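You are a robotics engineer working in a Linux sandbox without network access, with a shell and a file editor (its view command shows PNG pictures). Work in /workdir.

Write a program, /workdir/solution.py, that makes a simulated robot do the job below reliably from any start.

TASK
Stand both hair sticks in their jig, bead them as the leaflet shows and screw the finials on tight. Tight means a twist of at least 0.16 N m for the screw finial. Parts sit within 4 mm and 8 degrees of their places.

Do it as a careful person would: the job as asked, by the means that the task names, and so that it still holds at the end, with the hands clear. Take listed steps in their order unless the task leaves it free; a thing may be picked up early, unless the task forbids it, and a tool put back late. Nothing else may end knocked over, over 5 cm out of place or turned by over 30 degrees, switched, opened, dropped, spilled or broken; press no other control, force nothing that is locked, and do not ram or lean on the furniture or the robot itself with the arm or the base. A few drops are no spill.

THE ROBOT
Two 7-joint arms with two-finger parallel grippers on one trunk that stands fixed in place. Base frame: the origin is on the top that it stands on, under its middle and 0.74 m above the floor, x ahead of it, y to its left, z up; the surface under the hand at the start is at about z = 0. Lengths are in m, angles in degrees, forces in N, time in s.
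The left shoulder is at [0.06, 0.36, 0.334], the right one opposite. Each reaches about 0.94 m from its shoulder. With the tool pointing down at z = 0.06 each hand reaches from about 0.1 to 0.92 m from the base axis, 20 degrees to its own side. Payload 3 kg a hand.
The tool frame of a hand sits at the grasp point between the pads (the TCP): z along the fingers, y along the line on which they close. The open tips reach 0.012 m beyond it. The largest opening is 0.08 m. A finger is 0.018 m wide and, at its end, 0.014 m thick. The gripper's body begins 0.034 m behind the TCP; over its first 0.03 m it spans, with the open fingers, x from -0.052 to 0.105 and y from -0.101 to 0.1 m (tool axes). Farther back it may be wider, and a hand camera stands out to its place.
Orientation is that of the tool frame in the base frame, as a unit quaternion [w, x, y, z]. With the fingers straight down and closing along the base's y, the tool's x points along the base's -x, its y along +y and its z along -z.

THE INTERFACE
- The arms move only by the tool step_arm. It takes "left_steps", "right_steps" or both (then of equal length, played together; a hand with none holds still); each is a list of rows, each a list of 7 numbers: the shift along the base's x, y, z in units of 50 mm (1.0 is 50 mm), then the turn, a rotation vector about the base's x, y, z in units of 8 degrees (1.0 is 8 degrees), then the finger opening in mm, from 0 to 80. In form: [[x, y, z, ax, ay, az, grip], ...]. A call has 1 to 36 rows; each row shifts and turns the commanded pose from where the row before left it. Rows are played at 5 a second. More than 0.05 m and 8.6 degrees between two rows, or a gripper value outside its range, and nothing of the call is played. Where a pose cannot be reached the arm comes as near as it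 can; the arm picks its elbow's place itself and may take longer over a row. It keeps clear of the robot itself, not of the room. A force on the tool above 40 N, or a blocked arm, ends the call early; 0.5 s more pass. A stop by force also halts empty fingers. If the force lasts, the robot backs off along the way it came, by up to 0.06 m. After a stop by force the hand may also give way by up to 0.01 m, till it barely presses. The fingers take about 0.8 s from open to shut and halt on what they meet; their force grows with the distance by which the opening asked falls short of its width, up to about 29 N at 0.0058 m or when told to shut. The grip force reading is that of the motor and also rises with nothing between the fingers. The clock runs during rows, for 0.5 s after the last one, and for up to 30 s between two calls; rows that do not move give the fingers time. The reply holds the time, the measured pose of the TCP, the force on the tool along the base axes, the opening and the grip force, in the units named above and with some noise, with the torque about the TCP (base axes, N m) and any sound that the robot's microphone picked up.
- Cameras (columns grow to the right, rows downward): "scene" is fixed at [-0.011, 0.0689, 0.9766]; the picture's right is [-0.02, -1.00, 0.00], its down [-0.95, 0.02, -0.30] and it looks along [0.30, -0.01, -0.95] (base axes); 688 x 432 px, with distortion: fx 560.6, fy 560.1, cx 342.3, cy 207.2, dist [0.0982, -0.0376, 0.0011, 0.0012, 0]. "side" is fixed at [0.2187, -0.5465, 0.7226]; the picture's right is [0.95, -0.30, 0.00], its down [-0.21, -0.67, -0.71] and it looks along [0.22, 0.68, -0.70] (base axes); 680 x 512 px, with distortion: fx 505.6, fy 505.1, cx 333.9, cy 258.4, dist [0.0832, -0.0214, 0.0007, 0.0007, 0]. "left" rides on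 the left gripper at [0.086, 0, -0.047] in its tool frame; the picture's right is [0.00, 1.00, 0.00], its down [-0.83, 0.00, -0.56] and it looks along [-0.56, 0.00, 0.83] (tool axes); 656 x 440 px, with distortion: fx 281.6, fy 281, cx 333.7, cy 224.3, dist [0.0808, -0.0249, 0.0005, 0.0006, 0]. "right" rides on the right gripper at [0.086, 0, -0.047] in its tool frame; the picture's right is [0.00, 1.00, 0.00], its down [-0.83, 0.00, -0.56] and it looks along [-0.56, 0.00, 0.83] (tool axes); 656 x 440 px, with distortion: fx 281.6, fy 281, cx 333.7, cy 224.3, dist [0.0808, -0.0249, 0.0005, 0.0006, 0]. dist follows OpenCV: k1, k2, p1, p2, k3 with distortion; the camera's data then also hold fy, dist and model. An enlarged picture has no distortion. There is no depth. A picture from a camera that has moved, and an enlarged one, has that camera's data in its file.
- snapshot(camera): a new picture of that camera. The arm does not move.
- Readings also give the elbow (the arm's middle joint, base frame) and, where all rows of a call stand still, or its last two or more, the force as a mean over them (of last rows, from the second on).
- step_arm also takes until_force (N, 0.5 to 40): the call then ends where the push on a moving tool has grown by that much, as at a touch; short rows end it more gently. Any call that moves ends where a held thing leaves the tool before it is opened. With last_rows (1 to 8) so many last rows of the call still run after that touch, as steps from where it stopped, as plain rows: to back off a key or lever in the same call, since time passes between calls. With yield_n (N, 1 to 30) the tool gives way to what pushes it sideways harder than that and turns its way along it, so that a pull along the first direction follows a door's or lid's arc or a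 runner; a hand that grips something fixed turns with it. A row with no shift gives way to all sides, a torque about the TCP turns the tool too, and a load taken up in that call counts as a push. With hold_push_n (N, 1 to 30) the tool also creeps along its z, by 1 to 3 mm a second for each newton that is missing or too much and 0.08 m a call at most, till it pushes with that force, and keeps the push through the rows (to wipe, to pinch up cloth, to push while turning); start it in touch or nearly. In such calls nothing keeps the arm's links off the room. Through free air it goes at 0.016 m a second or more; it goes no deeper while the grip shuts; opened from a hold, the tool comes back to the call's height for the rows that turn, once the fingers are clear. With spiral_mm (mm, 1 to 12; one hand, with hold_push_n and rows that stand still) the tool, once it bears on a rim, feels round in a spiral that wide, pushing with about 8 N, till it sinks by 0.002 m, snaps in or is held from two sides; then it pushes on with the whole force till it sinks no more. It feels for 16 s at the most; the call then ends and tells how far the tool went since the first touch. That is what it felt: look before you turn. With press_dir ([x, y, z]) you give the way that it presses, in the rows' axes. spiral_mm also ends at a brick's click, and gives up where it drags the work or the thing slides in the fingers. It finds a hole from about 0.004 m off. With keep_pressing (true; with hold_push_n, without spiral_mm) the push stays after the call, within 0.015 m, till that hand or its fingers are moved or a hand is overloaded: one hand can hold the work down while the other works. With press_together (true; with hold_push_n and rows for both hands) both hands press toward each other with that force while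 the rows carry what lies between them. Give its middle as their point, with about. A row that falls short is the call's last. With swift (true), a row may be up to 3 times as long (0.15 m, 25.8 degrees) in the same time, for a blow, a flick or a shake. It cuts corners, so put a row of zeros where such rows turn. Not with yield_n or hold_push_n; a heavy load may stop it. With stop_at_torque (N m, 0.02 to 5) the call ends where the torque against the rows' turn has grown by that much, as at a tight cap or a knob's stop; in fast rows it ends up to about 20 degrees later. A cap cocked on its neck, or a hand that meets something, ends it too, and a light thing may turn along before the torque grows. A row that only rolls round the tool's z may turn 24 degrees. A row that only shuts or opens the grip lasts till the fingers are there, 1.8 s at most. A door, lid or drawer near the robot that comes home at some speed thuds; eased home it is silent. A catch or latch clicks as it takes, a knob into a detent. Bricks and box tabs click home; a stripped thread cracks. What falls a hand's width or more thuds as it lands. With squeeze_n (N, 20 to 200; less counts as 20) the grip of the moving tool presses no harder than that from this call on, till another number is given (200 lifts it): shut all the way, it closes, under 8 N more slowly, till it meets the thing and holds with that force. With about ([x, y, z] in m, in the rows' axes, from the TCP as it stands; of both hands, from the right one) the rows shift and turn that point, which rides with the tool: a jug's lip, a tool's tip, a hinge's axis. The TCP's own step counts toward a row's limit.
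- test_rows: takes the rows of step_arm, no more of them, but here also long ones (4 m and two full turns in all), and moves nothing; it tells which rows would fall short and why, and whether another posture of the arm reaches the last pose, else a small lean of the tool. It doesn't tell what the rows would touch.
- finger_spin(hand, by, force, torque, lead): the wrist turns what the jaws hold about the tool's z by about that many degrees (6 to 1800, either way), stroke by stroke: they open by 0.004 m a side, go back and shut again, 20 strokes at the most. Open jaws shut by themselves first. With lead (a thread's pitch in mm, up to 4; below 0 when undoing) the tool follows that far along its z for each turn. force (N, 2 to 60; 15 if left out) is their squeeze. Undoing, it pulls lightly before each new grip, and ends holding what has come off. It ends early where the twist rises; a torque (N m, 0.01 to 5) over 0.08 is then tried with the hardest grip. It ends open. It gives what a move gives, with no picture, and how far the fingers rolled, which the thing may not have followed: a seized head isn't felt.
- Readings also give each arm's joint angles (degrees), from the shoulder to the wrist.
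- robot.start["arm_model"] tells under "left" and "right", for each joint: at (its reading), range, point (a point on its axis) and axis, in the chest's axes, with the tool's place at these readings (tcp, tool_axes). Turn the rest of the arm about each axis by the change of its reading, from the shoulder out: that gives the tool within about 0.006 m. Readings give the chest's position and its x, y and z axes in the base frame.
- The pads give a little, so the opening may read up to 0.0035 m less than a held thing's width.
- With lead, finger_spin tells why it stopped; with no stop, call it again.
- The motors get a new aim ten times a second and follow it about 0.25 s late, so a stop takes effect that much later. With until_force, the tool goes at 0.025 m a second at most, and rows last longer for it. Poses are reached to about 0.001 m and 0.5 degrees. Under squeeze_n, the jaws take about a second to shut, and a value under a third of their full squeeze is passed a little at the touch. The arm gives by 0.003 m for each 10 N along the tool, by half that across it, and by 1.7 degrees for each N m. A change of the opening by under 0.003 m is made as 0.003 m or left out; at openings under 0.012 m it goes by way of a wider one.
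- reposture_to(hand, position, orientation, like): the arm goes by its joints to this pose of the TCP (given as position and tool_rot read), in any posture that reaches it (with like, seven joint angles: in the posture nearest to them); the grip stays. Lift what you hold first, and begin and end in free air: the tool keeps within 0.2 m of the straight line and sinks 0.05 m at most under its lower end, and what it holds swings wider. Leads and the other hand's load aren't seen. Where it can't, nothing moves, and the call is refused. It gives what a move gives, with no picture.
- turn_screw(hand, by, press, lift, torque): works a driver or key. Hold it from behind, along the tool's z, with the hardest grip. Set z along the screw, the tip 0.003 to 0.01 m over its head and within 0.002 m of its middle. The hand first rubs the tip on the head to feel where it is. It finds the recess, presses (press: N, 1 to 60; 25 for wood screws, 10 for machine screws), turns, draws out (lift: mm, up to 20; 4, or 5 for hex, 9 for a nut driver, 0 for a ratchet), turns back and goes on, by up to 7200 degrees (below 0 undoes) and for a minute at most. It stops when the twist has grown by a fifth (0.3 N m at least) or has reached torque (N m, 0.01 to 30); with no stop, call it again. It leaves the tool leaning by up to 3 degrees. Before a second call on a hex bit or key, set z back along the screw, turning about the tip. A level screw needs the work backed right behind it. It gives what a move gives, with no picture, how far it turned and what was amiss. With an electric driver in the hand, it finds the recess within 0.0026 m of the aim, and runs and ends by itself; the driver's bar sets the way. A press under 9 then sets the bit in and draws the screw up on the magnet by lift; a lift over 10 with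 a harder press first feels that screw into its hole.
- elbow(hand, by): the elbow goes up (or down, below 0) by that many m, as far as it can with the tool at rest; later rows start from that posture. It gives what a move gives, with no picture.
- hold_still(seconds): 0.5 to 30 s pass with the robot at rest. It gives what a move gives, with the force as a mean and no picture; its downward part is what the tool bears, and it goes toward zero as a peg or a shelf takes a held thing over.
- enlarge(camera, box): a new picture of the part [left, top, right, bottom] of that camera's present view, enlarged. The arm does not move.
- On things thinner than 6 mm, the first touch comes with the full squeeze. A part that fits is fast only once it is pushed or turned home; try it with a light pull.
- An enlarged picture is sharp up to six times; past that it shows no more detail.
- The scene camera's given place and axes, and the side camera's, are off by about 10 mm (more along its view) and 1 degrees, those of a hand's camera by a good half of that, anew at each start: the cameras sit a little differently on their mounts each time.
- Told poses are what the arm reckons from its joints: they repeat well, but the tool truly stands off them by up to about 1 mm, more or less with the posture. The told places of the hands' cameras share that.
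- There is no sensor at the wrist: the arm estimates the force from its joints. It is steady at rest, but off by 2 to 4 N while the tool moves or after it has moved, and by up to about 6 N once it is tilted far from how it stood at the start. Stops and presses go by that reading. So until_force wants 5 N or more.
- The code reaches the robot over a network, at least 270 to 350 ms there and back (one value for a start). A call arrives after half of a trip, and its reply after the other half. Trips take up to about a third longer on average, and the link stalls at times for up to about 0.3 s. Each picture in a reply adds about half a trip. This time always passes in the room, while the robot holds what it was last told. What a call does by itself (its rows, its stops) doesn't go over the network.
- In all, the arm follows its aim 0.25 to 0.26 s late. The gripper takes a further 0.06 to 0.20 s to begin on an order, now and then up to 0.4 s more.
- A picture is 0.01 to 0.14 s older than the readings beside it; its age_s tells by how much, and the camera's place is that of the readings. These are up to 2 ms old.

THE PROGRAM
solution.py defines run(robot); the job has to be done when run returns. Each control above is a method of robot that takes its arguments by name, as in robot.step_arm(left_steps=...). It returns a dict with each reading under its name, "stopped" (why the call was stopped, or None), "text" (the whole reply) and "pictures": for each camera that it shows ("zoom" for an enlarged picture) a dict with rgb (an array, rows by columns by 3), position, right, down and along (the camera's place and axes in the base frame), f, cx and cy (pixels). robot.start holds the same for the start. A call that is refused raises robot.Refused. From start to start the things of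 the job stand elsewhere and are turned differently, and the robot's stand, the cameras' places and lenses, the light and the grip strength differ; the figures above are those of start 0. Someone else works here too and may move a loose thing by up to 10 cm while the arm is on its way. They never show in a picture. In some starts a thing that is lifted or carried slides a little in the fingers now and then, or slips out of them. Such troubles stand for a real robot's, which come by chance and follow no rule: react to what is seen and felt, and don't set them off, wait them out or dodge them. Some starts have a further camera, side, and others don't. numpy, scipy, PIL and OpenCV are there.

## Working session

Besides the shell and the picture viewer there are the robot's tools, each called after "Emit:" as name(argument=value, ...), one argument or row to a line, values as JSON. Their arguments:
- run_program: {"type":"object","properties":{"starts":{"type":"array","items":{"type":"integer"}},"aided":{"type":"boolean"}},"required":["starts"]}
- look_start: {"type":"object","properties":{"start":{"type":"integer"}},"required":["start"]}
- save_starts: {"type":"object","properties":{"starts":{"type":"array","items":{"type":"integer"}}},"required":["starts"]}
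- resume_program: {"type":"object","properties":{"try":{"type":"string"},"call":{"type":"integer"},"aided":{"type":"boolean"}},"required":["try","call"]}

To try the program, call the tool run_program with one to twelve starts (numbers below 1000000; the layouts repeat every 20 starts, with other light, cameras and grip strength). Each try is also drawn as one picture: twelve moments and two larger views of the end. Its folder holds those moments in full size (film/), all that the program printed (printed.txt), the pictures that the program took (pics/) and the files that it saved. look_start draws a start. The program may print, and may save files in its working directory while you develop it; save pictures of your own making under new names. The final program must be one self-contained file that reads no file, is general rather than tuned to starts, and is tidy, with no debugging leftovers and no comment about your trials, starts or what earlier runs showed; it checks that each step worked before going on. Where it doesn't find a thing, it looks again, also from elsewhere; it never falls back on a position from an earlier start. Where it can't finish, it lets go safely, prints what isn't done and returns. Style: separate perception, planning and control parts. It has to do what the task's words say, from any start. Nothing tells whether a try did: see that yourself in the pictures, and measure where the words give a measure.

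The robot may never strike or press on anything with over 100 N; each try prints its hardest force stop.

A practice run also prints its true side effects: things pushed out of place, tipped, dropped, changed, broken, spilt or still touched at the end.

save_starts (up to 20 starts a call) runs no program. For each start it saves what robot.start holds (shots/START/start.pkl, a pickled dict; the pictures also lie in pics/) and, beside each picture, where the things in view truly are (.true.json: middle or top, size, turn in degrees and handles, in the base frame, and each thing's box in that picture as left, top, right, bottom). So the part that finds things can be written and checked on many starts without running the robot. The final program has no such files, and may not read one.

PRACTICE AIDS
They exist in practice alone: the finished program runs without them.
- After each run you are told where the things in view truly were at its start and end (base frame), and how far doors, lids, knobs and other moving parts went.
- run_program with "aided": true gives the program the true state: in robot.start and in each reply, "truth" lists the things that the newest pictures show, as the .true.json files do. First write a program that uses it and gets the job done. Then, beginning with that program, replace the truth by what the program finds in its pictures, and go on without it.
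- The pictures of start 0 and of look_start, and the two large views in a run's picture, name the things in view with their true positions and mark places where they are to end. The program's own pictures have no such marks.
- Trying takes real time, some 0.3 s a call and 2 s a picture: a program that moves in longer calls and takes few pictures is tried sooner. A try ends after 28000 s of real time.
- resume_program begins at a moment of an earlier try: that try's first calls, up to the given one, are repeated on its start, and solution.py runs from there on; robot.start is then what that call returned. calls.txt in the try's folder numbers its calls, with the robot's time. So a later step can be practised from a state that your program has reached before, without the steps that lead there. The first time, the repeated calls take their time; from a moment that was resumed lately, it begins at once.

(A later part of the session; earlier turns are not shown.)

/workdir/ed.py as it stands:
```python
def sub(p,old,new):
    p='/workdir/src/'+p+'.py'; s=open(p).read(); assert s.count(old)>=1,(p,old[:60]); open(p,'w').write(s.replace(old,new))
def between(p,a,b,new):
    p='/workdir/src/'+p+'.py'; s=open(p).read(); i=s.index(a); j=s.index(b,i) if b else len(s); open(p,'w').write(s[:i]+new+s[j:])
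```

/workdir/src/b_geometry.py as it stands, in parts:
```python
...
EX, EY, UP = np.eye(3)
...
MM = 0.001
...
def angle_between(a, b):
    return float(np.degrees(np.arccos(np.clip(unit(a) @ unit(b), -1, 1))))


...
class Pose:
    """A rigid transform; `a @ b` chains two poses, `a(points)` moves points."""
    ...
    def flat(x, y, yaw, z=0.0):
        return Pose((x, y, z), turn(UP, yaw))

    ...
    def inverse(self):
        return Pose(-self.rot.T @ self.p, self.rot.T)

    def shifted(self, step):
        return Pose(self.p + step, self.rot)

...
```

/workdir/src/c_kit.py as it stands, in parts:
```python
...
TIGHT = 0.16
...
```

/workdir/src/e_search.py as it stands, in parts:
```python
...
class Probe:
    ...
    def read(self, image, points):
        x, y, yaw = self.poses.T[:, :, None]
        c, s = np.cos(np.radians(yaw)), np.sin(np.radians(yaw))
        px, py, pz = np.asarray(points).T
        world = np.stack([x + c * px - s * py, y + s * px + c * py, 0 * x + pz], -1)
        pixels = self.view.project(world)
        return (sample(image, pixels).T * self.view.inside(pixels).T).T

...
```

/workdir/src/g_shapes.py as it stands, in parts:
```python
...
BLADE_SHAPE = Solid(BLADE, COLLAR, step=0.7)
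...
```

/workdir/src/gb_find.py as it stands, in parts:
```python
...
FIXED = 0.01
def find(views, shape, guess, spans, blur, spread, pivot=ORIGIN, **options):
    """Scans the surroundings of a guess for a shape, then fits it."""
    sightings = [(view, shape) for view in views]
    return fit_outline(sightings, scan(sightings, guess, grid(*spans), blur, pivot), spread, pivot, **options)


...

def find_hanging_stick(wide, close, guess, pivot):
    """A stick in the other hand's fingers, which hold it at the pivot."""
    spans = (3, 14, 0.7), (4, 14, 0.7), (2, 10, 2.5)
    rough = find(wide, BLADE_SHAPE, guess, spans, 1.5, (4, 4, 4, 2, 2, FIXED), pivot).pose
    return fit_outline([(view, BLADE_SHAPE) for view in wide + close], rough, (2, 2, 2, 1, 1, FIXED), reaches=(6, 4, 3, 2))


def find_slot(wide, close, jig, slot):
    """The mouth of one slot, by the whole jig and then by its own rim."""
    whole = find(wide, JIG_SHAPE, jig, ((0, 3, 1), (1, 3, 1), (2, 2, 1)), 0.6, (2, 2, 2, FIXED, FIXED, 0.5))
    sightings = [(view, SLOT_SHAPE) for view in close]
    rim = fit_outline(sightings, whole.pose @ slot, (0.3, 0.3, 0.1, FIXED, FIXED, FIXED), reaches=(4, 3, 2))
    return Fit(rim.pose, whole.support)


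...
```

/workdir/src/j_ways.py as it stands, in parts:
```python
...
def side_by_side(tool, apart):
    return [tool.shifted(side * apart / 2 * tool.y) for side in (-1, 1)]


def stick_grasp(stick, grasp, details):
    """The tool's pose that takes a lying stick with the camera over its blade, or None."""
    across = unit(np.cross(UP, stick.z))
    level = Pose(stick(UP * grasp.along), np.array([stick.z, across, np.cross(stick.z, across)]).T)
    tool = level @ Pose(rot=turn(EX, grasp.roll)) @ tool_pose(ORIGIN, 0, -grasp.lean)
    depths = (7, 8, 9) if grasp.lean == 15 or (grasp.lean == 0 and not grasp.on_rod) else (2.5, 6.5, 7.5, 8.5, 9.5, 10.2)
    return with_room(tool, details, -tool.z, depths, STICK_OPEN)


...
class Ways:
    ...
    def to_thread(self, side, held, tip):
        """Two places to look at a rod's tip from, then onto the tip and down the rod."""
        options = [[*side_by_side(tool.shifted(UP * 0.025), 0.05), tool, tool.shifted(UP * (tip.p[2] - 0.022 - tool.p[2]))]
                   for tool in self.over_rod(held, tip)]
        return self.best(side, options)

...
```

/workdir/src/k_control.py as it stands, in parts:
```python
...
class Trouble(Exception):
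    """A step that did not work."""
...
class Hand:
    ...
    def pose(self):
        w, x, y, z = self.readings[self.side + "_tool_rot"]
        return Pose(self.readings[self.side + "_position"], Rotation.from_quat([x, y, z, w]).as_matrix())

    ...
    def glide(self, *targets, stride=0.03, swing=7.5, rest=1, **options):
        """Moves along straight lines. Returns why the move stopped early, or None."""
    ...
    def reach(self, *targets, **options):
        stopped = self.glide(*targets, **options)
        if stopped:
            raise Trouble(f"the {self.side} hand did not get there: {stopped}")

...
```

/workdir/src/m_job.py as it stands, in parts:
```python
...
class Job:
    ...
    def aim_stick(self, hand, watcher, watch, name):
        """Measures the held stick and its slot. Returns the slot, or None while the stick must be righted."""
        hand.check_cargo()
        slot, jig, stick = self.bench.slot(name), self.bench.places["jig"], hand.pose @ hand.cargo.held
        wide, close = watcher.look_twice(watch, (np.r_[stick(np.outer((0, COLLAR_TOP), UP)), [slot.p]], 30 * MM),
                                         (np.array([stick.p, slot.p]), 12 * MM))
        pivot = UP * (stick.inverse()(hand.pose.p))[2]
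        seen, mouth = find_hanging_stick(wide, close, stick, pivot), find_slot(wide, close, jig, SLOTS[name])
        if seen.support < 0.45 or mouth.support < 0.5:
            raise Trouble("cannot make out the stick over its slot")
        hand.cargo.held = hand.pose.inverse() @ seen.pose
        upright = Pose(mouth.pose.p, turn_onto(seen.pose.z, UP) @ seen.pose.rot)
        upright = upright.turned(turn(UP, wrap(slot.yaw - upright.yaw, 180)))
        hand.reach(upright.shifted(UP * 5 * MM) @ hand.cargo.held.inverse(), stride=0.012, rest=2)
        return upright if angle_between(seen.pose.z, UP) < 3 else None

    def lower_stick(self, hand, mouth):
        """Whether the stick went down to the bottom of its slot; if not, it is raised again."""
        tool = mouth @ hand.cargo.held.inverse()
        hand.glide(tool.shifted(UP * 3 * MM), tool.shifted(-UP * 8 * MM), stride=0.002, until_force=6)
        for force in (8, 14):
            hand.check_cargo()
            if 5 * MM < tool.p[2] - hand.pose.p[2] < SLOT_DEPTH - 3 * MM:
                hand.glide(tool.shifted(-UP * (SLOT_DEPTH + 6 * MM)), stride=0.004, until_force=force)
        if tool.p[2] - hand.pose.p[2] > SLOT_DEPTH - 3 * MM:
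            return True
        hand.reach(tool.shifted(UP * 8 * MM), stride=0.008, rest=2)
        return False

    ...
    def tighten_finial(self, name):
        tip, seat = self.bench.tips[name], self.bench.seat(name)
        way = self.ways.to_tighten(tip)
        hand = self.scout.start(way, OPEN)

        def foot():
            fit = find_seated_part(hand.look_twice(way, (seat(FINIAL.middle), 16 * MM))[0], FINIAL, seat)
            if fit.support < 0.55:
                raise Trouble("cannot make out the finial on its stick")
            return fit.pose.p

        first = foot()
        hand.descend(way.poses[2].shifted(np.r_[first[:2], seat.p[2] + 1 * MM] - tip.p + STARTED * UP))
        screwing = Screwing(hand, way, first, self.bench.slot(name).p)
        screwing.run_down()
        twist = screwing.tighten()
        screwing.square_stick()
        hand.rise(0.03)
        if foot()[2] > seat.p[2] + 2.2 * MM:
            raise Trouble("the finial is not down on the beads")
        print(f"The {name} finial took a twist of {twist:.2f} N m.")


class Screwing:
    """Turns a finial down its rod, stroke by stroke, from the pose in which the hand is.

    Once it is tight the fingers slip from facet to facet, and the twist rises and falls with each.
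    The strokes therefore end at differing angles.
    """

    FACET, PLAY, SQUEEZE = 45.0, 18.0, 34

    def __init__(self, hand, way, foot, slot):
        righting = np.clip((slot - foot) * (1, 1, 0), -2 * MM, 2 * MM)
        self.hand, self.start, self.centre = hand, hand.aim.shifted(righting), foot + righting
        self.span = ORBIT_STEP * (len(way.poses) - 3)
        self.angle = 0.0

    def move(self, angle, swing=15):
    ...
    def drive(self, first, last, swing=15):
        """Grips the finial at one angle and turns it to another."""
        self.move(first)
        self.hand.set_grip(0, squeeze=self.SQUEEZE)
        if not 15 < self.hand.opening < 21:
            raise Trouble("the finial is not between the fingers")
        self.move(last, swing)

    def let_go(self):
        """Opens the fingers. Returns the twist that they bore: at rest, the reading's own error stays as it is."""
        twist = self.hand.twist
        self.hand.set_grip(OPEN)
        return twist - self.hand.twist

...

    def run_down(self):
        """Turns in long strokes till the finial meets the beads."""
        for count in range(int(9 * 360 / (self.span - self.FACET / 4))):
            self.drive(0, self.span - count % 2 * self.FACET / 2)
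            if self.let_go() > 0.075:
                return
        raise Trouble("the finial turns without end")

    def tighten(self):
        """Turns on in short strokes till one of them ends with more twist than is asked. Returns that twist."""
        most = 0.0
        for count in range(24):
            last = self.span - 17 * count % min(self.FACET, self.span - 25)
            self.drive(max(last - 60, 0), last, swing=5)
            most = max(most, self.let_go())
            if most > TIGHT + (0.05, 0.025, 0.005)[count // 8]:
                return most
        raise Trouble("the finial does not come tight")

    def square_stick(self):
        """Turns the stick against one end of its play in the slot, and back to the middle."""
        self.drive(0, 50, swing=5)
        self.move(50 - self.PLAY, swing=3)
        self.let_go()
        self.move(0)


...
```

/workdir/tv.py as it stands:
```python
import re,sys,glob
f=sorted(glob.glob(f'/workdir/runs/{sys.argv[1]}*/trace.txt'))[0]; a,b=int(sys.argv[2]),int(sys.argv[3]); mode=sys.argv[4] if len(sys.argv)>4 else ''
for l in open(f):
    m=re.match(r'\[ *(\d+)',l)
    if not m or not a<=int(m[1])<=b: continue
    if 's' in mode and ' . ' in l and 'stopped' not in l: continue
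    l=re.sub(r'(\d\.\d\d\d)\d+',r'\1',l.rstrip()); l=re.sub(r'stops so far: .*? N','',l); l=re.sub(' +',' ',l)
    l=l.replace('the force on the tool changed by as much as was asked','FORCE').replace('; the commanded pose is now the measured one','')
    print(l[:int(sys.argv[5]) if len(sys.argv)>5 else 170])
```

```bash
cd /workdir && python3 - <<'E'
exec(open('ed.py').read())
between('gb_find','def find_hanging_stick','def find_slot','''def find_hanging_stick(wide, close, guess, pivot):
    """A stick in the other hand's fingers, which hold it at the pivot. It is taken as not rolled unless it plainly is."""
    spans = (3, 14, 0.7), (4, 14, 0.7), (2, 10, 2.5)
    rough = find(wide, BLADE_SHAPE, guess, spans, 1.5, (4, 4, 4, 2, 2, FIXED), pivot).pose
    fit = partial(fit_outline, [(view, BLADE_SHAPE) for view in wide + close], reaches=(6, 4, 3, 2))
    steady = fit(rough, (2, 2, 2, 1, 1, FIXED))
    rolled = max((fit(steady.pose @ Pose.flat(0, 0, roll), (2, 2, 2, 1, 1, 4)) for roll in (-30, -14, 0, 14, 30)),
                 key=lambda fit: fit.support)
    return rolled if rolled.support > steady.support + 0.2 else steady


''')
sub('m_job','''        hand.reach(upright.shifted(UP * 5 * MM) @ hand.cargo.held.inverse(), stride=0.012, rest=2)
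        return upright if angle_between(seen.pose.z, UP) < 3 else None
''','''        hand.reach(upright.shifted(UP * 0.02) @ hand.cargo.held.inverse(), stride=0.012)
        return upright if angle_between(seen.pose.z, UP) < 3 else None
''')
sub('m_job','''        hand.glide(tool.shifted(UP * 3 * MM), tool.shifted(-UP * 8 * MM), stride=0.002, until_force=6)
''','''        hand.reach(tool.shifted(UP * 5 * MM), rest=2)
        hand.glide(tool.shifted(-UP * 8 * MM), stride=0.002, until_force=6)
''')
sub('m_job','hand.reach(tool.shifted(UP * 8 * MM), stride=0.008, rest=2)','hand.reach(tool.shifted(UP * 0.02), stride=0.008, rest=2)')
sub('j_ways','*side_by_side(tool.shifted(UP * 0.025), 0.05)','*peeking(tool, tip.p)')
sub('j_ways','''def stick_grasp(stick''','''def peeking(tool, tip):
    """Two places over a rod's tip from which the camera sees it past the fingers."""
    tool = tool.shifted(UP * 0.025)
    x, _, z = tool.inverse()(tip)
    return side_by_side(tool.shifted(-max(0.034 - 0.77 * x - z, 0) * tool.z), 0.05)


def stick_grasp(stick''')
between('m_job','    def run_down','    def square_stick','''    def tighten(self):
        """Turns till two strokes have ended with more twist than is asked. Returns the lesser of the two."""
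        twists = [0.0, 0.0]
        for count in range(int(9 * 360 / (self.span - self.FACET / 4)) + 25):
            if max(twists[-2:]) < self.FIRM:
                self.drive(0, self.span - count % 2 * self.FACET / 2)
            else:
                last = self.span - 17 * count % min(self.FACET, self.span - 25)
                self.drive(max(last - 60, 0), last, swing=5)
            twists.append(self.let_go())
            firm = sum(twist > self.FIRM for twist in twists)
            if sorted(twists)[-2] > TIGHT + (0.025 if firm < 12 else 0.005):
                return sorted(twists)[-2]
        raise Trouble("the finial does not come tight")

''')
sub('m_job','FACET, PLAY, SQUEEZE = 45.0, 18.0, 34','FACET, PLAY, SQUEEZE, FIRM = 45.0, 18.0, 34, 0.075')
sub('m_job','        screwing.run_down()\n','')
E
python3 tv.py 026_start72 268 368 x 215 | cut -c1-215 | grep -v "find_seated\|search\|to_look\|study\|look_twice" | head -90
```

```text
[268 467.4] . r step take_part/grasp_part (360.8 316.5 67.5) g29.7 F [-0.8, 0.1, 0.4] Mz -0.12 gf 0.1
[269 467.4] find_part_again purple round bead [269] sup 0.90 p (359.3 316.5 20.6) z [ 0. -0. 1.] yaw 0.0 0.0s
[270 470.5] . r step grasp_part/descend (359.3 315.9 32.3) g29.7 F [-0.3, -0.5, -0.1] Mz 0.0 gf 0.1
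[271 472.1] . r step take/set_grip (359.3 315.9 32.3) g16.5 F [-0.3, -0.5, 0.0] Mz 0.0 gf 25.2
[272 474.1] . r step take_part/grasp_part (359.8 315.7 104.3) g16.5 F [0.4, -1.3, -1.0] Mz 0.07 gf 25.3
[272 474.1] to_thread right way right cost 1.71 n 4 p (309.5 443.0 232.4) z [-0.04 0.24 -0.97] j [ 64. 63. 20. 39. -12. 67. -25.] 0.1s
[273 475.9] . r repo thread_bead/set_on_rod (421.9 350.0 255.0) g16.5 F [1.1, -1.0, 0.1] Mz -0.01 gf 25.6 j [56, 48, 8, 60, 8, 64, -48]
[274 477.5] . r repo thread_bead/set_on_rod (310.0 443.1 232.7) g16.5 F [1.3, -1.0, -0.2] Mz -0.1 gf 25.3 j [64, 63, 20, 40, -12, 66, -26]
[275 478.6] . r step thread_bead/set_on_rod (309.9 443.0 232.6) g16.5 F [1.5, -0.5, 0.1] Mz -0.09 gf 24.9
[278 480.6] find_rod_tip [276, 278] sup 0.76 p (284.9 439.8 195.3) z [0. 0. 1.] yaw 0.0 0.2s
[279 480.6] find_held_part purple round bead [279] sup 0.83 p (3.6 -0.0 10.1) z [-0.243 -0. -0.97 ] yaw -180.0 0.2s
[280 483.7] . r step thread_bead/set_on_rod (285.1 440.1 209.2) g16.5 F [1.3, -1.4, 1.1] Mz 0.02 gf 25.5
[281 485.7] . r step thread_bead/set_on_rod (284.8 440.2 198.8) g16.5 F [0.2, -0.4, 0.6] Mz 0.1 gf 25.1
[282 487.3] . r step run/thread_bead (284.9 440.4 186.5) g16.5 F [-0.4, -0.6, 0.3] Mz 0.02 gf 25.1
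[283 488.7] . r step release/set_grip (284.9 440.4 186.4) g29.7 F [-0.4, -0.5, 0.3] Mz 0.03 gf 0.1
[284 490.4] . r step thread_bead/leave_on_rod (284.9 440.1 236.3) g29.7 F [0.0, -1.3, -0.6] Mz 0.08 gf 0.1
[285 490.4] ===== thread a red round bead on the left stick
[285 490.4] to_take_part red round bead way left cost 7.00 n 2 p (217.9 343.7 66.4) z [-0.24 0. -0.97] j [-38. 21. 52. 160. 146. -24. 48.]; (217.9 343.7 19.9) yaw 0.0 4.1s
[286 497.5] . r repo park/park (495.0 200.7 312.2) g29.7 F [0.7, -0.5, 0.8] Mz -0.05 gf 0.1 j [46, 34, 11, 72, -12, 79, -17]
[287 499.2] . r repo park/park (549.5 -120.6 382.2) g29.7 F [0.2, -2.3, 0.8] Mz 0.01 gf 0.2 j [28, 11, 4, 95, -14, 95, -10]
[288 500.9] . r repo park/park (484.0 -265.4 521.9) g29.7 F [1.5, -1.8, 0.4] Mz -0.05 gf 0.1 j [13, -14, 3, 105, -7, 100, -5]
[289 503.4] . r repo park/park (358.4 -359.3 600.8) g29.7 F [0.1, -0.7, 0.2] Mz 0.01 gf 0.1 j [0, -40, 0, 115, 0, 105, 0]
[289 503.4] PRINT Trouble at 'thread a red round bead on the left stick': the left arm finds no way there
[296 532.4] . l repo park/park (413.3 468.1 448.4) g29.7 F [0.3, 1.1, -0.5] Mz -0.02 gf 0.1 j [-17, -28, -2, 128, 4, 90, -80]
[297 535.2] . l repo park/park (357.4 360.4 601.6) g29.7 F [-0.3, 1.7, -0.3] Mz 0.07 gf 0.0 j [0, -40, 0, 115, 0, 105, 0]
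[298 537.3] . r repo _rb2/read_board (496.9 -78.2 433.0) g29.7 F [-0.7, -1.8, -0.4] Mz -0.08 gf 0.0 j [31, -8, 2, 113, 0, 74, -13]
[299 539.2] . r repo _rb2/read_board (318.6 210.0 173.6) g29.7 F [1.6, -1.4, 0.9] Mz -0.15 gf 0.0 j [62, 24, 4, 111, -1, 44, -24]
[300 541.0] . r step _rb2/read_board (317.8 209.8 173.5) g29.7 F [1.1, -2.2, -0.4] Mz -0.18 gf 0.0
[304 543.9] board ['gold finial', 'gold spacer bead', 'gold finial', 'red round bead']
[304 543.9] to_take_part red round bead way left cost 7.57 n 2 p (218.5 343.5 67.0) z [-0.24 -0.04 -0.97] j [-56. 30. 70. 164. 128. -29. 75.]; (218.5 343.5 20.5) yaw -0.0 4.0s
[305 551.9] . r repo park/park (470.6 -62.0 425.4) g29.7 F [0.6, -1.5, 0.3] Mz -0.28 gf 0.0 j [33, -10, 3, 117, -1, 73, -8]
[306 554.6] . r repo park/park (358.7 -359.0 601.6) g29.7 F [0.2, 0.7, -1.1] Mz -0.09 gf 0.0 j [0, -40, 0, 115, 0, 105, 0]
[306 554.6] PRINT Trouble at 'thread a red round bead on the left stick': the left arm cannot reach there
[313 575.9] . l repo park/park (413.5 468.2 448.6) g29.7 F [-1.4, 0.2, 0.1] Mz 0.0 gf 0.1 j [-17, -28, -2, 128, 3, 90, -80]
[314 578.7] . l repo park/park (357.2 359.9 601.3) g29.7 F [-1.1, 1.8, 0.2] Mz 0.06 gf 0.1 j [0, -40, 0, 115, 0, 105, 0]
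[315 581.4] . r repo _rb2/read_board (498.1 -78.9 434.4) g29.7 F [-0.3, -1.8, 1.4] Mz -0.06 gf 0.1 j [31, -8, 2, 113, 0, 75, -12]
[316 583.5] . r repo _rb2/read_board (320.6 209.9 173.4) g29.7 F [-0.1, -0.6, -0.2] Mz 0.07 gf 0.1 j [61, 24, 5, 111, -2, 44, -24]
[317 585.2] . r step _rb2/read_board (321.0 210.6 173.9) g29.7 F [0.2, -0.1, -0.3] Mz 0.12 gf 0.1
[321 588.1] board ['gold finial', 'gold spacer bead', 'gold finial', 'red round bead']
[321 588.1] to_take_part red round bead way left cost 10.42 n 2 p (218.6 343.7 66.9) z [-0.24 -0.04 -0.97] j [-55. 29. 69. 164. 130. -28. 73.]; (218.6 343.7 20.4) yaw 0.0 4.3s
[322 597.1] . r repo park/park (471.8 -62.4 425.6) g29.7 F [1.3, -0.5, 1.5] Mz -0.16 gf 0.1 j [33, -10, 3, 116, -2, 73, -8]
[323 599.7] . r repo park/park (358.8 -359.3 601.1) g29.7 F [1.2, -0.3, 1.1] Mz -0.05 gf 0.0 j [0, -40, 0, 115, 0, 105, 0]
[323 599.7] PRINT Trouble at 'thread a red round bead on the left stick': the left arm cannot reach there
[330 621.2] . l repo park/park (413.5 467.4 449.1) g29.7 F [-0.1, 2.2, -1.1] Mz 0.09 gf 0.1 j [-17, -28, -2, 128, 3, 90, -80]
[331 624.1] . l repo park/park (357.0 360.0 601.3) g29.7 F [1.4, 1.0, -1.0] Mz 0.02 gf 0.1 j [0, -40, 0, 115, 0, 105, 0]
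[332 626.8] . r repo _rb2/read_board (497.9 -77.5 434.4) g29.7 F [0.4, 0.1, 0.1] Mz 0.03 gf 0.1 j [31, -8, 2, 113, 0, 74, -12]
[333 628.7] . r repo _rb2/read_board (319.1 210.3 173.5) g29.7 F [0.3, -1.2, 1.1] Mz -0.07 gf 0.0 j [63, 24, 3, 111, 0, 44, -24]
[334 630.4] . r step _rb2/read_board (318.9 211.5 173.0) g29.7 F [-0.1, -1.1, -0.7] Mz -0.07 gf 0.0
[338 633.4] board ['gold finial', 'gold spacer bead', 'gold finial', 'red round bead']
[338 633.4] to_take_part red round bead way left cost 13.11 n 2 p (218.8 343.0 67.4) z [-0.24 0. -0.97] j [-37. 21. 50. 160. 148. -24. 45.]; (218.8 343.0 20.9) yaw 0.0 4.6s
[339 642.6] . r repo park/park (470.1 -60.3 426.0) g29.7 F [0.6, 0.1, -0.1] Mz -0.12 gf 0.0 j [33, -10, 3, 116, -1, 73, -8]
[340 644.5] . r repo park/park (357.3 -358.9 601.3) g29.7 F [-0.3, -0.3, 1.2] Mz 0.0 gf 0.0 j [0, -40, 0, 115, 0, 105, 0]
[340 644.5] PRINT Trouble at 'thread a red round bead on the left stick': the left arm finds no way there
[347 675.0] . l repo park/park (413.7 467.4 449.0) g29.7 F [0.1, 0.0, -0.5] Mz -0.08 gf 0.1 j [-17, -28, -2, 128, 3, 90, -80]
[348 677.9] . l repo park/park (357.0 360.2 601.2) g29.7 F [0.7, 0.8, 0.8] Mz -0.02 gf 0.0 j [0, -40, 0, 115, 0, 105, 0]
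[349 679.8] . r repo _rb2/read_board (496.9 -76.5 433.6) g29.7 F [-0.2, -0.9, 0.0] Mz -0.02 gf 0.0 j [30, -8, 2, 113, 0, 75, -12]
[350 681.7] . r repo _rb2/read_board (318.4 211.3 173.1) g29.7 F [-0.2, -0.4, 0.9] Mz 0.05 gf 0.1 j [62, 24, 4, 111, -1, 44, -24]
[351 683.4] . r step _rb2/read_board (319.1 210.4 173.3) g29.7 F [0.8, -0.6, 0.6] Mz 0.1 gf 0.1
[355 686.3] board ['gold finial', 'gold spacer bead', 'gold finial', 'red round bead']
[355 686.3] to_take_part red round bead way left cost 13.46 n 2 p (218.7 343.7 66.6) z [-0.24 -0.04 -0.97] j [-55. 29. 69. 164. 130. -28. 74.]; (218.7 343.7 20.1) yaw 0.0 4.4s
[356 694.6] . r repo park/park (471.2 -61.8 426.0) g29.7 F [0.3, -0.3, 1.6] Mz -0.01 gf 0.0 j [34, -10, 3, 116, -1, 73, -8]
[357 696.5] . r repo park/park (357.5 -360.1 601.4) g29.7 F [0.3, -0.3, 0.0] Mz 0.0 gf 0.1 j [0, -40, 0, 115, 0, 105, 0]
[358 704.5] . l repo take_part/grasp_part (567.8 167.8 306.6) g29.7 F [-0.2, 0.3, 0.3] Mz 0.09 gf 0.1 j [-20, -8, 34, 137, 67, 40, 33]
[359 706.3] . l repo take_part/grasp_part (491.5 226.0 138.2) g29.7 F [1.0, -0.6, -0.8] Mz 0.05 gf 0.1 j [-29, 7, 51, 148, 102, 8, 50]
[360 708.1] . l repo take_part/grasp_part (264.4 275.0 82.5) g29.7 F [1.4, 2.0, 0.2] Mz 0.13 gf 0.0 j [-44, 24, 74, 159, 134, -25, 67]
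[361 709.4] . l repo take_part/grasp_part (218.5 344.0 66.8) g29.7 F [0.6, -0.1, -0.6] Mz -0.01 gf 0.0 j [-56, 29, 69, 164, 130, -28, 73]
[362 710.4] . l step take_part/grasp_part (218.5 343.9 66.8) g29.7 F [0.6, -0.3, -0.6] Mz -0.02 gf 0.1
[363 710.4] find_part_again red round bead [363] sup 0.84 p (215.4 342.9 20.1) z [-0. 0. 1.] yaw 0.0 0.0s
[364 713.5] . l step grasp_part/descend (215.1 342.7 32.0) g29.7 F [-1.1, 1.3, 0.4] Mz 0.23 gf 0.0
[365 715.1] . l step take/set_grip (215.1 342.7 31.9) g15.6 F [-1.1, 1.3, 0.4] Mz 0.23 gf 24.9
[366 717.1] . l step take_part/grasp_part (215.3 342.9 103.8) g15.6 F [0.2, 0.4, 0.4] Mz 0.06 gf 25.0
[366 717.1] to_thread left way left cost 3.14 n 4 p (262.7 528.1 232.8) z [-0.08 -0.23 -0.97] j [ -86. -49. 45. 165. 37. 75. -184.] 0.2s
[366 717.1] PRINT Trouble at 'thread a red round bead on the left stick': the left arm finds no way there
[367 734.1] . l step clear_hands/back_off (215.4 342.7 127.3) g15.6 F [0.1, 1.5, -0.4] Mz 0.07 gf 24.8 left hand out of reach, approached as far as the arm can: row 3 (row 3: joint 5, 6 at its end (1 is at the shoul
[367 734.1] PRINT Trouble at clearing the hands: the left hand did not get there: it fell short
[367 734.1] to_lay left way left cost 0.44 n 2 p (380.0 679.9 105.0) z [ 0.16 -0.19 -0.97] j [ -69. 11. 22. 145. 21. 28. -117.] 0.8s
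[367 734.1] PRINT Trouble at clearing the hands: the left arm finds no way there
[368 765.2] . l repo park/park (218.3 352.5 124.6) g15.6 F [-0.7, 1.8, -0.8] Mz 0.15 gf 24.7 j [-77, 12, 84, 161, 163, -32, 37]
```

```bash
cd /workdir && for s in 66 72 61; do echo == $s; grep "to_take_part\|to_thread\|to_screw\|REFUSED" runs/026_start$s/trace.txt | sed -E 's/; \(.*//; s/ n [0-9]+ p/ /; s/\. +/ /g; s/round |barrel |spacer |bead |way |to_//g' | tr -s ' '| cut -c1-150 | head -30; done
```

```text
== 66
[125 193.1] take_part red right cost 0.94 (361.1 260.0 67.2) z [-0.18 0.1 -0.98] j [50 46 14 93 3 42 87.]
[132 208.8] thread right right cost 2.28 (257.9 438.8 230.0) z [ 0 0.2 -0.98] j [ 58 59 35 52 -30 64 -184.] 0.1s
[147 233.8] take_part gold left cost 3.10 (280.9 186.2 66.1) z [-0.23 0.41 -0.88] j [ 30 6 11 159 -15 43 -6.]
[158 262.1] thread left left cost 2.29 (286.1 495.5 228.3) z [-0.47 0 -0.88] j [-20 -26 -4 159 -13 73 -16.] 0.2s
[171 280.4] take_part yellow right cost 1.45 (327.3 198.3 68.4) z [-0.24 0.2 -0.95] j [ 43 36 19 114 14 30 -93.]
[179 303.9] thread right right cost 1.98 (305.8 448.0 232.0) z [-0.11 0.29 -0.95] j [ 68 61 7 42 6 63 -41.] 0.2s
[192 322.7] take_part teal left cost 3.42 (234.7 173.9 67.5) z [-0.23 0.41 -0.88] j [ 39 3 10 163 -9 42 -3.]
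[203 350.4] thread left left cost 2.17 (286.3 494.7 231.2) z [-0.47 0 -0.88] j [-19 -26 -5 159 -13 74 -16.] 0.2s
[246 420.7] take_part teal left cost 1.46 (419.9 637.1 50.5) z [-0.47 0 -0.88] j [-25 26 -8 128 -15 51 -21.]
[252 437.3] thread left left cost 2.34 (285.9 494.7 234.7) z [-0.46 0.01 -0.89] j [-44 -29 22 159 -2 73 -26.] 0.2s
[295 508.7] take_part teal left cost 1.44 (380.9 675.1 50.5) z [-0.41 -0.23 -0.88] j [-36 27 -6 126 -4 55 -10.]
[301 524.2] thread left left cost 2.09 (303.9 501.8 234.7) z [-0.33 -0.33 -0.88] j [-30 -22 -4 154 4 75 10.] 0.2s
[344 594.1] take_part teal left cost 0.62 (379.7 676.5 50.7) z [-0.2 -0.24 -0.95] j [ -43 23 -2 133 3 42 -178.]
[376 659.0] take_part teal left cost 0.67 (435.8 730.1 50.6) z [-0 -0.31 -0.95] j [ -46 30 -1 120 19 44 -152.]
[383 680.5] thread left left cost 3.07 (273.3 540.4 234.8) z [-0.24 -0.14 -0.96] j [ -34 -31 -5 162 -5 65 -185.] 0.2s
[396 699.0] take_part white right cost 2.11 (255.2 283.1 67.8) z [-0.04 0.24 -0.97] j [ 64 39 9 108 3 21 -32.]
[405 725.5] thread right right cost 1.86 (306.3 444.4 232.1) z [-0.04 0.24 -0.97] j [ 64 64 19 38 -11 67 -25.] 0.1s
[418 744.1] take_part white left cost 3.64 (268.1 234.7 67.7) z [-0.3 0.17 -0.94] j [ 30 -2 1 170 1 32 0.]
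[429 772.1] thread left left cost 2.79 (297.8 497.4 232.4) z [-0.3 -0.17 -0.94] j [-30 -29 1 160 -0 68 -0.] 0.3s
[442 790.6] take_part purple right cost 1.62 (348.2 308.2 67.0) z [-0.04 -0.24 -0.97] j [ 56 64 20 58 -21 75 -184.]
[452 818.9] thread right right cost 2.25 (308.6 435.5 231.8) z [ 0.04 0.24 -0.97] j [ 47 71 64 48 -61 71 9.] 0.1s
[465 839.3] take_part red left cost 5.65 (208.3 271.6 66.3) z [-0.07 0.12 -0.99] j [ 3 14 45 163 141 -18 26.]
[477 868.3] thread left left cost 3.37 (273.6 540.5 232.1) z [-0.12 -0.07 -0.99] j [ 24 -74 -64 162 -55 89 -143.] 0.2s
[492 894.4] take_part gold left cost 2.26 (314.6 247.3 65.6) z [-0.29 -0.11 -0.95] j [ 55 2 -33 167 28 28 -164.]
[499 915.0] thread left left cost 3.17 (275.1 542.8 228.6) z [-0.29 -0.11 -0.95] j [ 34 -73 -68 156 -53 98 -149.] 0.2s
[512 932.4] take_part gold finial left cost 5.04 (221.5 222.5 66.4) z [-0.41 0.23 -0.88] j [ 50 -1 -12 170 6 39 3.]
[519 969.7] screw left left cost 2.90 (305.3 433.2 230.6) z [-0.14 -0.45 -0.88] j [-29 -33 -1 165 20 70 34.] 2.0s
[559 1038.0] take_part gold finial left cost 1.83 (374.1 211.1 66.8) z [-0.31 0.18 -0.93] j [ 24 11 2 151 -3 40 -182.]
[568 1088.4] screw left left cost 3.57 (264.4 455.8 231.0) z [-0.26 -0.25 -0.93] j [ 32 -77 -65 164 -44 95 -117.] 1.4s
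[802 1598.1] take_part gold finial left cost 0.61 (380.2 675.9 50.0) z [-0.2 -0.24 -0.95] j [ -42 23 -2 133 4 42 -178.]
== 72
[117 174.3] take_part red right cost 0.94 (351.1 267.2 66.5) z [ 0.18 -0.1 -0.98] j [ 67 46 1 90 -17 47 -71.]
[124 187.7] thread right right cost 2.25 (260.3 439.3 230.1) z [-0 0.21 -0.98] j [ 60 58 30 52 -25 63 -186.] 0.1s
[137 206.3] take_part gold left cost 4.75 (247.1 235.3 65.5) z [-0.23 0.41 -0.88] j [ 9 0 29 169 -16 39 -7.]
[147 232.3] thread left left cost 2.30 (285.9 494.5 228.7) z [-0.47 -0 -0.88] j [-19 -26 -4 159 -13 73 -16.] 0.2s
[160 249.5] take_part yellow right cost 1.39 (294.5 226.3 67.7) z [-0.12 0.21 -0.97] j [ 49 36 18 115 2 23 -59.]
[168 270.7] thread right right cost 1.86 (310.3 439.1 232.5) z [-0 0.24 -0.97] j [ 56 62 35 46 -28 65 -10.] 0.2s
[181 290.2] take_part teal left cost 5.49 (199.3 244.5 66.7) z [-0.11 0.09 -0.99] j [ -4 18 55 162 141 -21 50.]
[193 319.2] thread left left cost 3.41 (276.8 543.6 232.0) z [-0.13 -0.05 -0.99] j [ 22 -68 -62 162 -53 85 -155.] 0.3s
[193 319.2] REFUSED reposture_to it found no there; nothing moved [-13.80519673475736, -7.577181841693746, 39.71591885167277, 161.06187476907962, 102.
[193 319.2] REFUSED reposture_to it found no there; nothing moved [-17.049762080756654, -5.646290625753568, 42.24252166617813, 156.73626455643776, 107
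[209 346.2] take_part white right cost 1.68 (256.4 284.5 67.7) z [-0.18 -0.1 -0.98] j [58 48 17 88 -5 55 44.]
[220 373.5] thread right right cost 1.95 (259.4 439.5 233.1) z [-0 0.21 -0.98] j [ 57 60 38 52 -32 65 -184.] 0.1s
[233 394.6] take_part white left cost 5.84 (265.7 333.9 67.7) z [ 0.11 0.09 -0.99] j [ 63 7 -30 167 139 -6 -66.]
[245 423.6] thread left left cost 3.13 (269.9 539.1 232.8) z [-0.11 -0.09 -0.99] j [ 20 -72 -62 163 -53 86 -136.] 0.2s
[245 423.6] REFUSED reposture_to it found no there; nothing moved [49.54273429739462, -19.58872624094911, -27.56721423625185, 161.27174170585744, 90.7
[245 423.6] REFUSED reposture_to it found no there; nothing moved [49.794435668834154, -16.301062864015105, -28.30149547893859, 156.64879432129754, 98
[261 449.7] take_part purple right cost 1.45 (360.4 316.4 67.1) z [-0.16 0.19 -0.97] j [ 55 52 12 83 6 41 -72.]
[272 474.1] thread right right cost 1.71 (309.5 443.0 232.4) z [-0.04 0.24 -0.97] j [ 64 63 20 39 -12 67 -25.] 0.1s
[285 490.4] take_part red left cost 7.00 (217.9 343.7 66.4) z [-0.24 0 -0.97] j [-38 21 52 160 146 -24 48.]
[304 543.9] take_part red left cost 7.57 (218.5 343.5 67.0) z [-0.24 -0.04 -0.97] j [-56 30 70 164 128 -29 75.]
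[321 588.1] take_part red left cost 10.42 (218.6 343.7 66.9) z [-0.24 -0.04 -0.97] j [-55 29 69 164 130 -28 73.]
[338 633.4] take_part red left cost 13.11 (218.8 343.0 67.4) z [-0.24 0 -0.97] j [-37 21 50 160 148 -24 45.]
[355 686.3] take_part red left cost 13.46 (218.7 343.7 66.6) z [-0.24 -0.04 -0.97] j [-55 29 69 164 130 -28 74.]
[366 717.1] thread left left cost 3.14 (262.7 528.1 232.8) z [-0.08 -0.23 -0.97] j [ -86 -49 45 165 37 75 -184.] 0.2s
[370 768.1] REFUSED reposture_to it found no there; nothing moved [-37.15457899164131, -4.130435620546643, 54.23600457223847, 143.85367199828664, 117.
[515 1008.1] take_part red left cost 1.50 (379.9 682.2 50.6) z [-0.23 -0.41 -0.88] j [-48 28 1 125 7 55 8.]
[521 1020.9] thread left left cost 2.07 (285.8 495.1 237.5) z [-0.46 -0.02 -0.89] j [-24 -27 -0 159 -10 74 -19.] 0.3s
== 61
[108 173.8] take_part red left cost 1.85 (94.5 -109.5 66.3) z [ 0 0 -1.] j [ 22 37 57 138 -59 36 -144.]
[115 187.6] thread left left cost 1.58 (247.6 11.8 230.7) z [-0 -0 -1.] j [ 51 -18 11 154 5 43 -152.] 0.2s
[161 247.4] take_part gold left cost 2.96 (100.3 -220.2 66.2) z [-0.24 -0.2 -0.95] j [ 33 44 46 124 -40 21 -34.]
[167 262.5] thread left left cost 2.23 (250.5 90.3 230.4) z [-0.25 0.18 -0.95] j [ 39 -20 14 153 10 64 -170.] 0.3s
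[180 282.5] take_part yellow left cost 2.80 (143.8 -239.8 67.0) z [-0.29 -0.11 -0.95] j [ 58 35 22 116 11 29 -94.]
[187 299.4] thread left left cost 1.85 (251.3 9.1 232.1) z [-0.24 0.2 -0.95] j [ 53 -8 6 141 7 64 -165.] 0.2s
[200 318.0] take_part teal left cost 1.81 (54.7 -202.0 66.4) z [ 0.11 -0.29 -0.95] j [ 54 33 31 127 -74 20 79.]
[208 339.9] thread left left cost 2.27 (252.0 89.1 231.6) z [-0.24 0.2 -0.95] j [ 51 -19 2 152 5 64 -170.] 0.2s
[221 362.4] take_part white left cost 2.03 (119.2 -174.6 66.9) z [ 0 0 -1.] j [ 63 27 18 129 -18 27 -143.]
[228 375.1] thread left left cost 1.37 (247.4 11.3 231.8) z [-0 0 -1.] j [ 58 -18 4 154 2 44 -150.] 0.2s
[241 393.0] take_part white left cost 1.38 (138.8 -128.3 66.7) z [ 0 0.21 -0.98] j [ 58 25 22 129 -18 41 4.]
[248 407.9] thread left left cost 1.89 (214.0 57.1 231.5) z [-0.11 0.18 -0.98] j [ 57 -21 6 155 3 58 0.] 0.2s
[261 425.8] take_part purple left cost 0.97 (227.7 -166.2 66.4) z [-0.1 0.18 -0.98] j [ 66 31 6 117 -1 45 12.]
[268 439.0] thread left left cost 1.52 (212.8 -22.7 231.3) z [-0.1 0.18 -0.98] j [ 64 -9 4 143 2 58 6.] 0.2s
[281 455.7] take_part red left cost 0.25 (208.0 -212.5 66.4) z [ 0 0 -1.] j [ 65 32 10 117 -10 31 -7.]
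[288 467.9] thread left left cost 2.21 (213.4 56.9 231.7) z [-0 0 -1.] j [ 64 -28 -1 163 -1 45 3.] 0.2s
[345 545.8] take_part gold left cost 0.57 (164.1 -193.6 66.0) z [ 0 0 -1.] j [ 66 29 12 124 -12 29 -62.]
[352 558.9] thread left left cost 2.31 (217.4 86.8 229.9) z [-0.01 0 -1 ] j [ 64 -34 -5 167 -4 47 -72.] 0.2s
[365 576.5] take_part gold finial left cost 1.90 (76.4 -155.8 67.3) z [ 0 0 -1.] j [ 36 36 48 130 -50 35 2.]
[373 591.5] screw left left cost 0.95 (233.5 -34.5 231.9) z [ 0 0 -1.] j [ 48 -12 19 148 5 44 59.] 0.7s
[554 999.2] take_part gold finial left cost 1.45 (188.8 -258.4 67.0) z [-0.05 -0.13 -0.99] j [ 67 35 10 113 -4 25 -32.]
[561 1024.2] screw left left cost 2.31 (224.3 46.9 231.1) z [ 0.13 -0.06 -0.99] j [ 55 -29 10 166 0 37 37.] 0.7s
```

```bash
cd /workdir && F="to_look\|search\|study\|look_twice\|park/park\|repo "; python3 tv.py 026_start73 60 215 x 175 | grep -v "$F" | cut -c1-175 | grep -v " \. . step.*set_grip"| head -60
```

```text
[ 60 87.4] find_hanging_stick [56, 59, 57, 60] sup 0.45 p (278.3 39.8 91.4) z [0.043 0.006 0.999] yaw -90.1 0.5s
[ 60 87.4] find_slot [56, 59, 57, 60] sup 0.95 p (284.9 40.6 66.2) z [ 0. -0. 1.] yaw 89.9 0.1s
[ 60 87.4] PRINT Trouble at 'stand the right stick': cannot make out the stick over its slot
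[ 61 90.5] . r step clear_hands/back_off (292.9 40.4 270.3) g2.9 F [0.1, 0.2, -0.2] Mz -0.18 gf 42.0
[ 61 90.5] to_lay right way right cost 1.61 n 2 p (180.0 160.6 105.0) z [ 0.24 0.12 -0.96] j [ 47. 22. 28. 133. -53. 27. -87.] 0.3s
[ 65 99.7] . r step put_away/lay_down (179.8 161.1 105.5) g2.9 F [-2.8, -0.8, 0.0] Mz -0.01 gf 41.9
[ 66 101.4] . r step put_away/lay_down (179.7 160.9 30.0) g2.9 F [-2.6, -0.5, 1.0] Mz -0.09 gf 42.3
[ 67 104.0] . r step put_away/lay_down (180.4 161.1 15.9) g2.9 F [-2.5, 0.2, 2.6] Mz 0.01 gf 41.8
[ 69 107.1] . r step put_away/lay_down (179.7 160.1 94.5) g15.0 F [-2.2, -0.7, 0.4] Mz -0.15 gf 0.1
[ 77 121.9] find_standing_stick [75, 77] sup 0.17 p (286.4 40.1 9.9) z [ 0.005 -0.013 1. ] yaw 90.0 0.1s
[ 80 129.8] . l step find_sticks/tour (265.2 248.6 212.3) g80.0 F [0.3, -0.1, -1.4] Mz 0.25 gf 0.0
[ 86 133.8] find_lying_stick [82, 85] sup 0.68 p (335.9 226.8 2.6) z [-0.916 -0.402 0.003] yaw 24.0 1.6s
[ 86 133.8] find_lying_stick [83, 86] sup 0.79 p (278.9 380.8 25.3) z [-0.087 -0.996 0.003] yaw -5.0 1.6s
[ 86 133.8] to_take_for_standing way right cost 1.75 n 2 p (272.2 303.8 117.7) z [ 0.04 0.5 -0.87] j [ 23. 53. 48. 106. -75. 20. -146.]; (278.9 380.8 25.3) yaw -5.0; StickGras
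[ 93 153.4] . r step stand_stick/take_stick (272.2 303.4 117.9) g24.0 F [-2.5, -0.7, -0.3] Mz -0.23 gf 0.1
[ 94 153.4] find_stick_again [94] sup 0.77 p (278.6 379.3 21.9) z [-0.09 -0.996 0.007] yaw -5.1 0.0s
[ 95 155.6] . r step stand_stick/take_stick (271.5 302.3 57.4) g24.0 F [-2.4, -0.6, 1.2] Mz -0.08 gf 0.0
[ 96 157.8] . r step take_stick/descend (271.2 302.6 27.6) g24.0 F [-1.4, -1.0, 0.8] Mz 0.05 gf 0.0
[ 98 161.1] . r step stand_stick/take_stick (271.4 302.5 42.8) g7.0 F [-1.9, -0.9, -0.3] Mz -0.46 gf 42.3
[ 99 163.0] . r step stand_stick/take_stick (271.5 302.3 142.7) g7.0 F [-2.3, -0.1, -0.1] Mz -0.33 gf 42.3
[ 99 163.0] to_stand right way right cost 0.71 n 4 p (287.4 41.1 168.0) z [-0.87 -0. -0.5 ] j [ 8. 31. 39. 117. 24. 82. -142.] 0.0s
[102 168.4] . r step stand_stick/insert_stick (287.8 41.5 167.6) g7.0 F [-1.9, -0.4, 0.8] Mz -0.22 gf 42.4
[102 168.4] to_watch left way left cost 3.95 n 2 p (233.9 -41.1 252.4) z [ 0.13 0.08 -0.99] j [ 64. -12. 5. 144. -10. 49. 106.] 1.1s
[106 177.3] . l step stand_stick/insert_stick (233.7 -41.2 252.3) g80.0 F [1.0, 0.0, -0.9] Mz 0.02 gf 0.0
[111 180.2] find_hanging_stick [107, 110, 108, 111] sup 0.79 p (284.1 40.5 89.5) z [-0.008 0.004 1. ] yaw -90.0 0.6s
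[111 180.2] find_slot [107, 110, 108, 111] sup 0.83 p (284.8 39.5 66.2) z [-0. 0. 1.] yaw 90.0 0.1s
[112 183.5] . r step insert_stick/aim_stick (289.0 39.9 149.2) g7.0 F [-1.1, -0.1, 0.8] Mz -0.13 gf 42.0
[113 185.9] . r step insert_stick/lower_stick (289.3 40.0 136.7) g7.0 F [-1.0, 0.1, 1.1] Mz 0.08 gf 41.8
[114 189.6] . r step insert_stick/lower_stick (289.3 40.3 89.3) g7.0 F [-0.9, -1.1, 1.4] Mz -0.13 gf 42.5 stopped in row 14 (right hand): FORCE; the commanded pose now lies on
[116 193.9] . r step insert_stick/withdraw (319.7 40.4 156.6) g30.1 F [-1.2, -0.9, -0.2] Mz -0.37 gf 0.1
[119 196.4] find_standing_stick [117, 119] sup 0.87 p (284.4 39.7 11.2) z [ 0.004 -0.001 1. ] yaw 106.6 0.1s
[119 196.4] ===== stand the left stick
[119 196.4] to_take_for_standing None 0.1s
[119 196.4] PRINT Trouble at 'stand the left stick': no hand can take a stick from where it lies
[120 199.8] . r step back_off/withdraw (350.5 40.1 224.0) g30.1 F [-0.4, 0.3, 1.0] Mz -0.22 gf 0.1
[130 217.9] find_standing_stick [128, 130] sup 0.14 p (285.4 119.6 10.8) z [-0.015 -0.011 1. ] yaw 89.3 0.1s
[132 222.4] . r step find_sticks/tour (265.1 248.5 212.6) g30.1 F [-1.4, 0.1, 1.4] Mz -0.08 gf 0.0
[138 226.4] find_lying_stick [134, 137] sup 0.75 p (336.4 225.1 3.5) z [-0.913 -0.408 0.022] yaw 24.5 1.8s
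[138 226.4] find_lying_stick [135, 138] sup 0.49 p (187.9 284.0 -26.7) z [ 0.997 -0.024 0.071] yaw 88.6 1.7s
[138 226.4] to_take_for_standing way right cost 1.35 n 2 p (181.6 155.9 105.5) z [ 0.44 0.2 -0.88] j [ 66. 19. 11. 134. -72. 27. -62.]; (336.4 225.1 3.5) yaw 24.5; StickGrasp(
[143 240.3] . r step stand_stick/take_stick (181.5 155.8 105.5) g24.3 F [-1.5, -0.7, -0.8] Mz -0.17 gf 0.0
[144 240.3] find_stick_again [144] sup 0.94 p (335.8 225.4 3.5) z [-0.913 -0.408 0.02 ] yaw 24.6 0.1s
[145 242.5] . r step stand_stick/take_stick (181.2 156.0 45.2) g24.3 F [-2.7, -0.8, 0.1] Mz 0.04 gf 0.1
[146 244.7] . r step take_stick/descend (181.1 155.9 15.3) g24.3 F [-3.1, -0.3, 0.3] Mz 0.12 gf 0.1
[148 248.1] . r step stand_stick/take_stick (181.0 156.0 30.4) g2.6 F [-3.1, -0.3, 0.1] Mz -0.3 gf 42.2
[149 249.9] . r step stand_stick/take_stick (181.5 156.4 130.6) g2.6 F [-1.7, -0.3, -0.5] Mz -0.17 gf 42.0
[149 249.9] to_stand right way right cost 0.75 n 4 p (285.8 128.6 260.8) z [-0. -0.87 -0.5 ] j [ 37. 60. 62. 68. -47. 139. -175.] 0.1s
[155 260.9] . r step stand_stick/insert_stick (286.1 128.2 261.1) g2.6 F [0.0, -0.9, 0.1] Mz 0.0 gf 41.9
[155 260.9] to_watch left None 2.4s
[155 260.9] to_stand right way right cost 1.25 n 4 p (285.8 128.6 260.8) z [-0. -0.87 -0.5 ] j [ 49. 48. 36. 70. -33. 131. -186.] 0.1s
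[158 267.6] . r step stand_stick/insert_stick (286.0 128.6 260.9) g2.6 F [-1.3, -0.7, -0.6] Mz -0.02 gf 41.8
[158 267.6] to_watch left None 2.4s
[158 267.6] to_stand right way right cost 1.21 n 4 p (285.8 128.6 260.8) z [-0. -0.87 -0.5 ] j [ 33. 78. 88. 64. -65. 153. -164.] 0.1s
[161 276.2] . r step stand_stick/insert_stick (286.0 128.5 260.6) g2.6 F [-1.7, 0.2, 0.1] Mz 0.03 gf 41.8
[161 276.2] to_watch left None 2.2s
[161 276.2] PRINT Trouble at 'stand the left stick': the left arm cannot reach there
[162 279.6] . r step clear_hands/back_off (286.2 128.4 270.2) g2.6 F [-2.0, 0.6, -0.8] Mz 0.09 gf 42.3
[162 279.6] to_lay right way right cost 1.97 n 2 p (180.0 160.6 105.0) z [ 0.44 0.2 -0.88] j [ 60. 20. 18. 133. -74. 29. -61.] 0.5s
[166 288.1] . r step put_away/lay_down (180.0 160.4 105.5) g2.6 F [-2.7, -1.3, -0.2] Mz 0.02 gf 41.8
[167 289.8] . r step put_away/lay_down (180.1 160.7 31.6) g2.6 F [-1.8, 0.2, 0.1] Mz -0.08 gf 41.5
```

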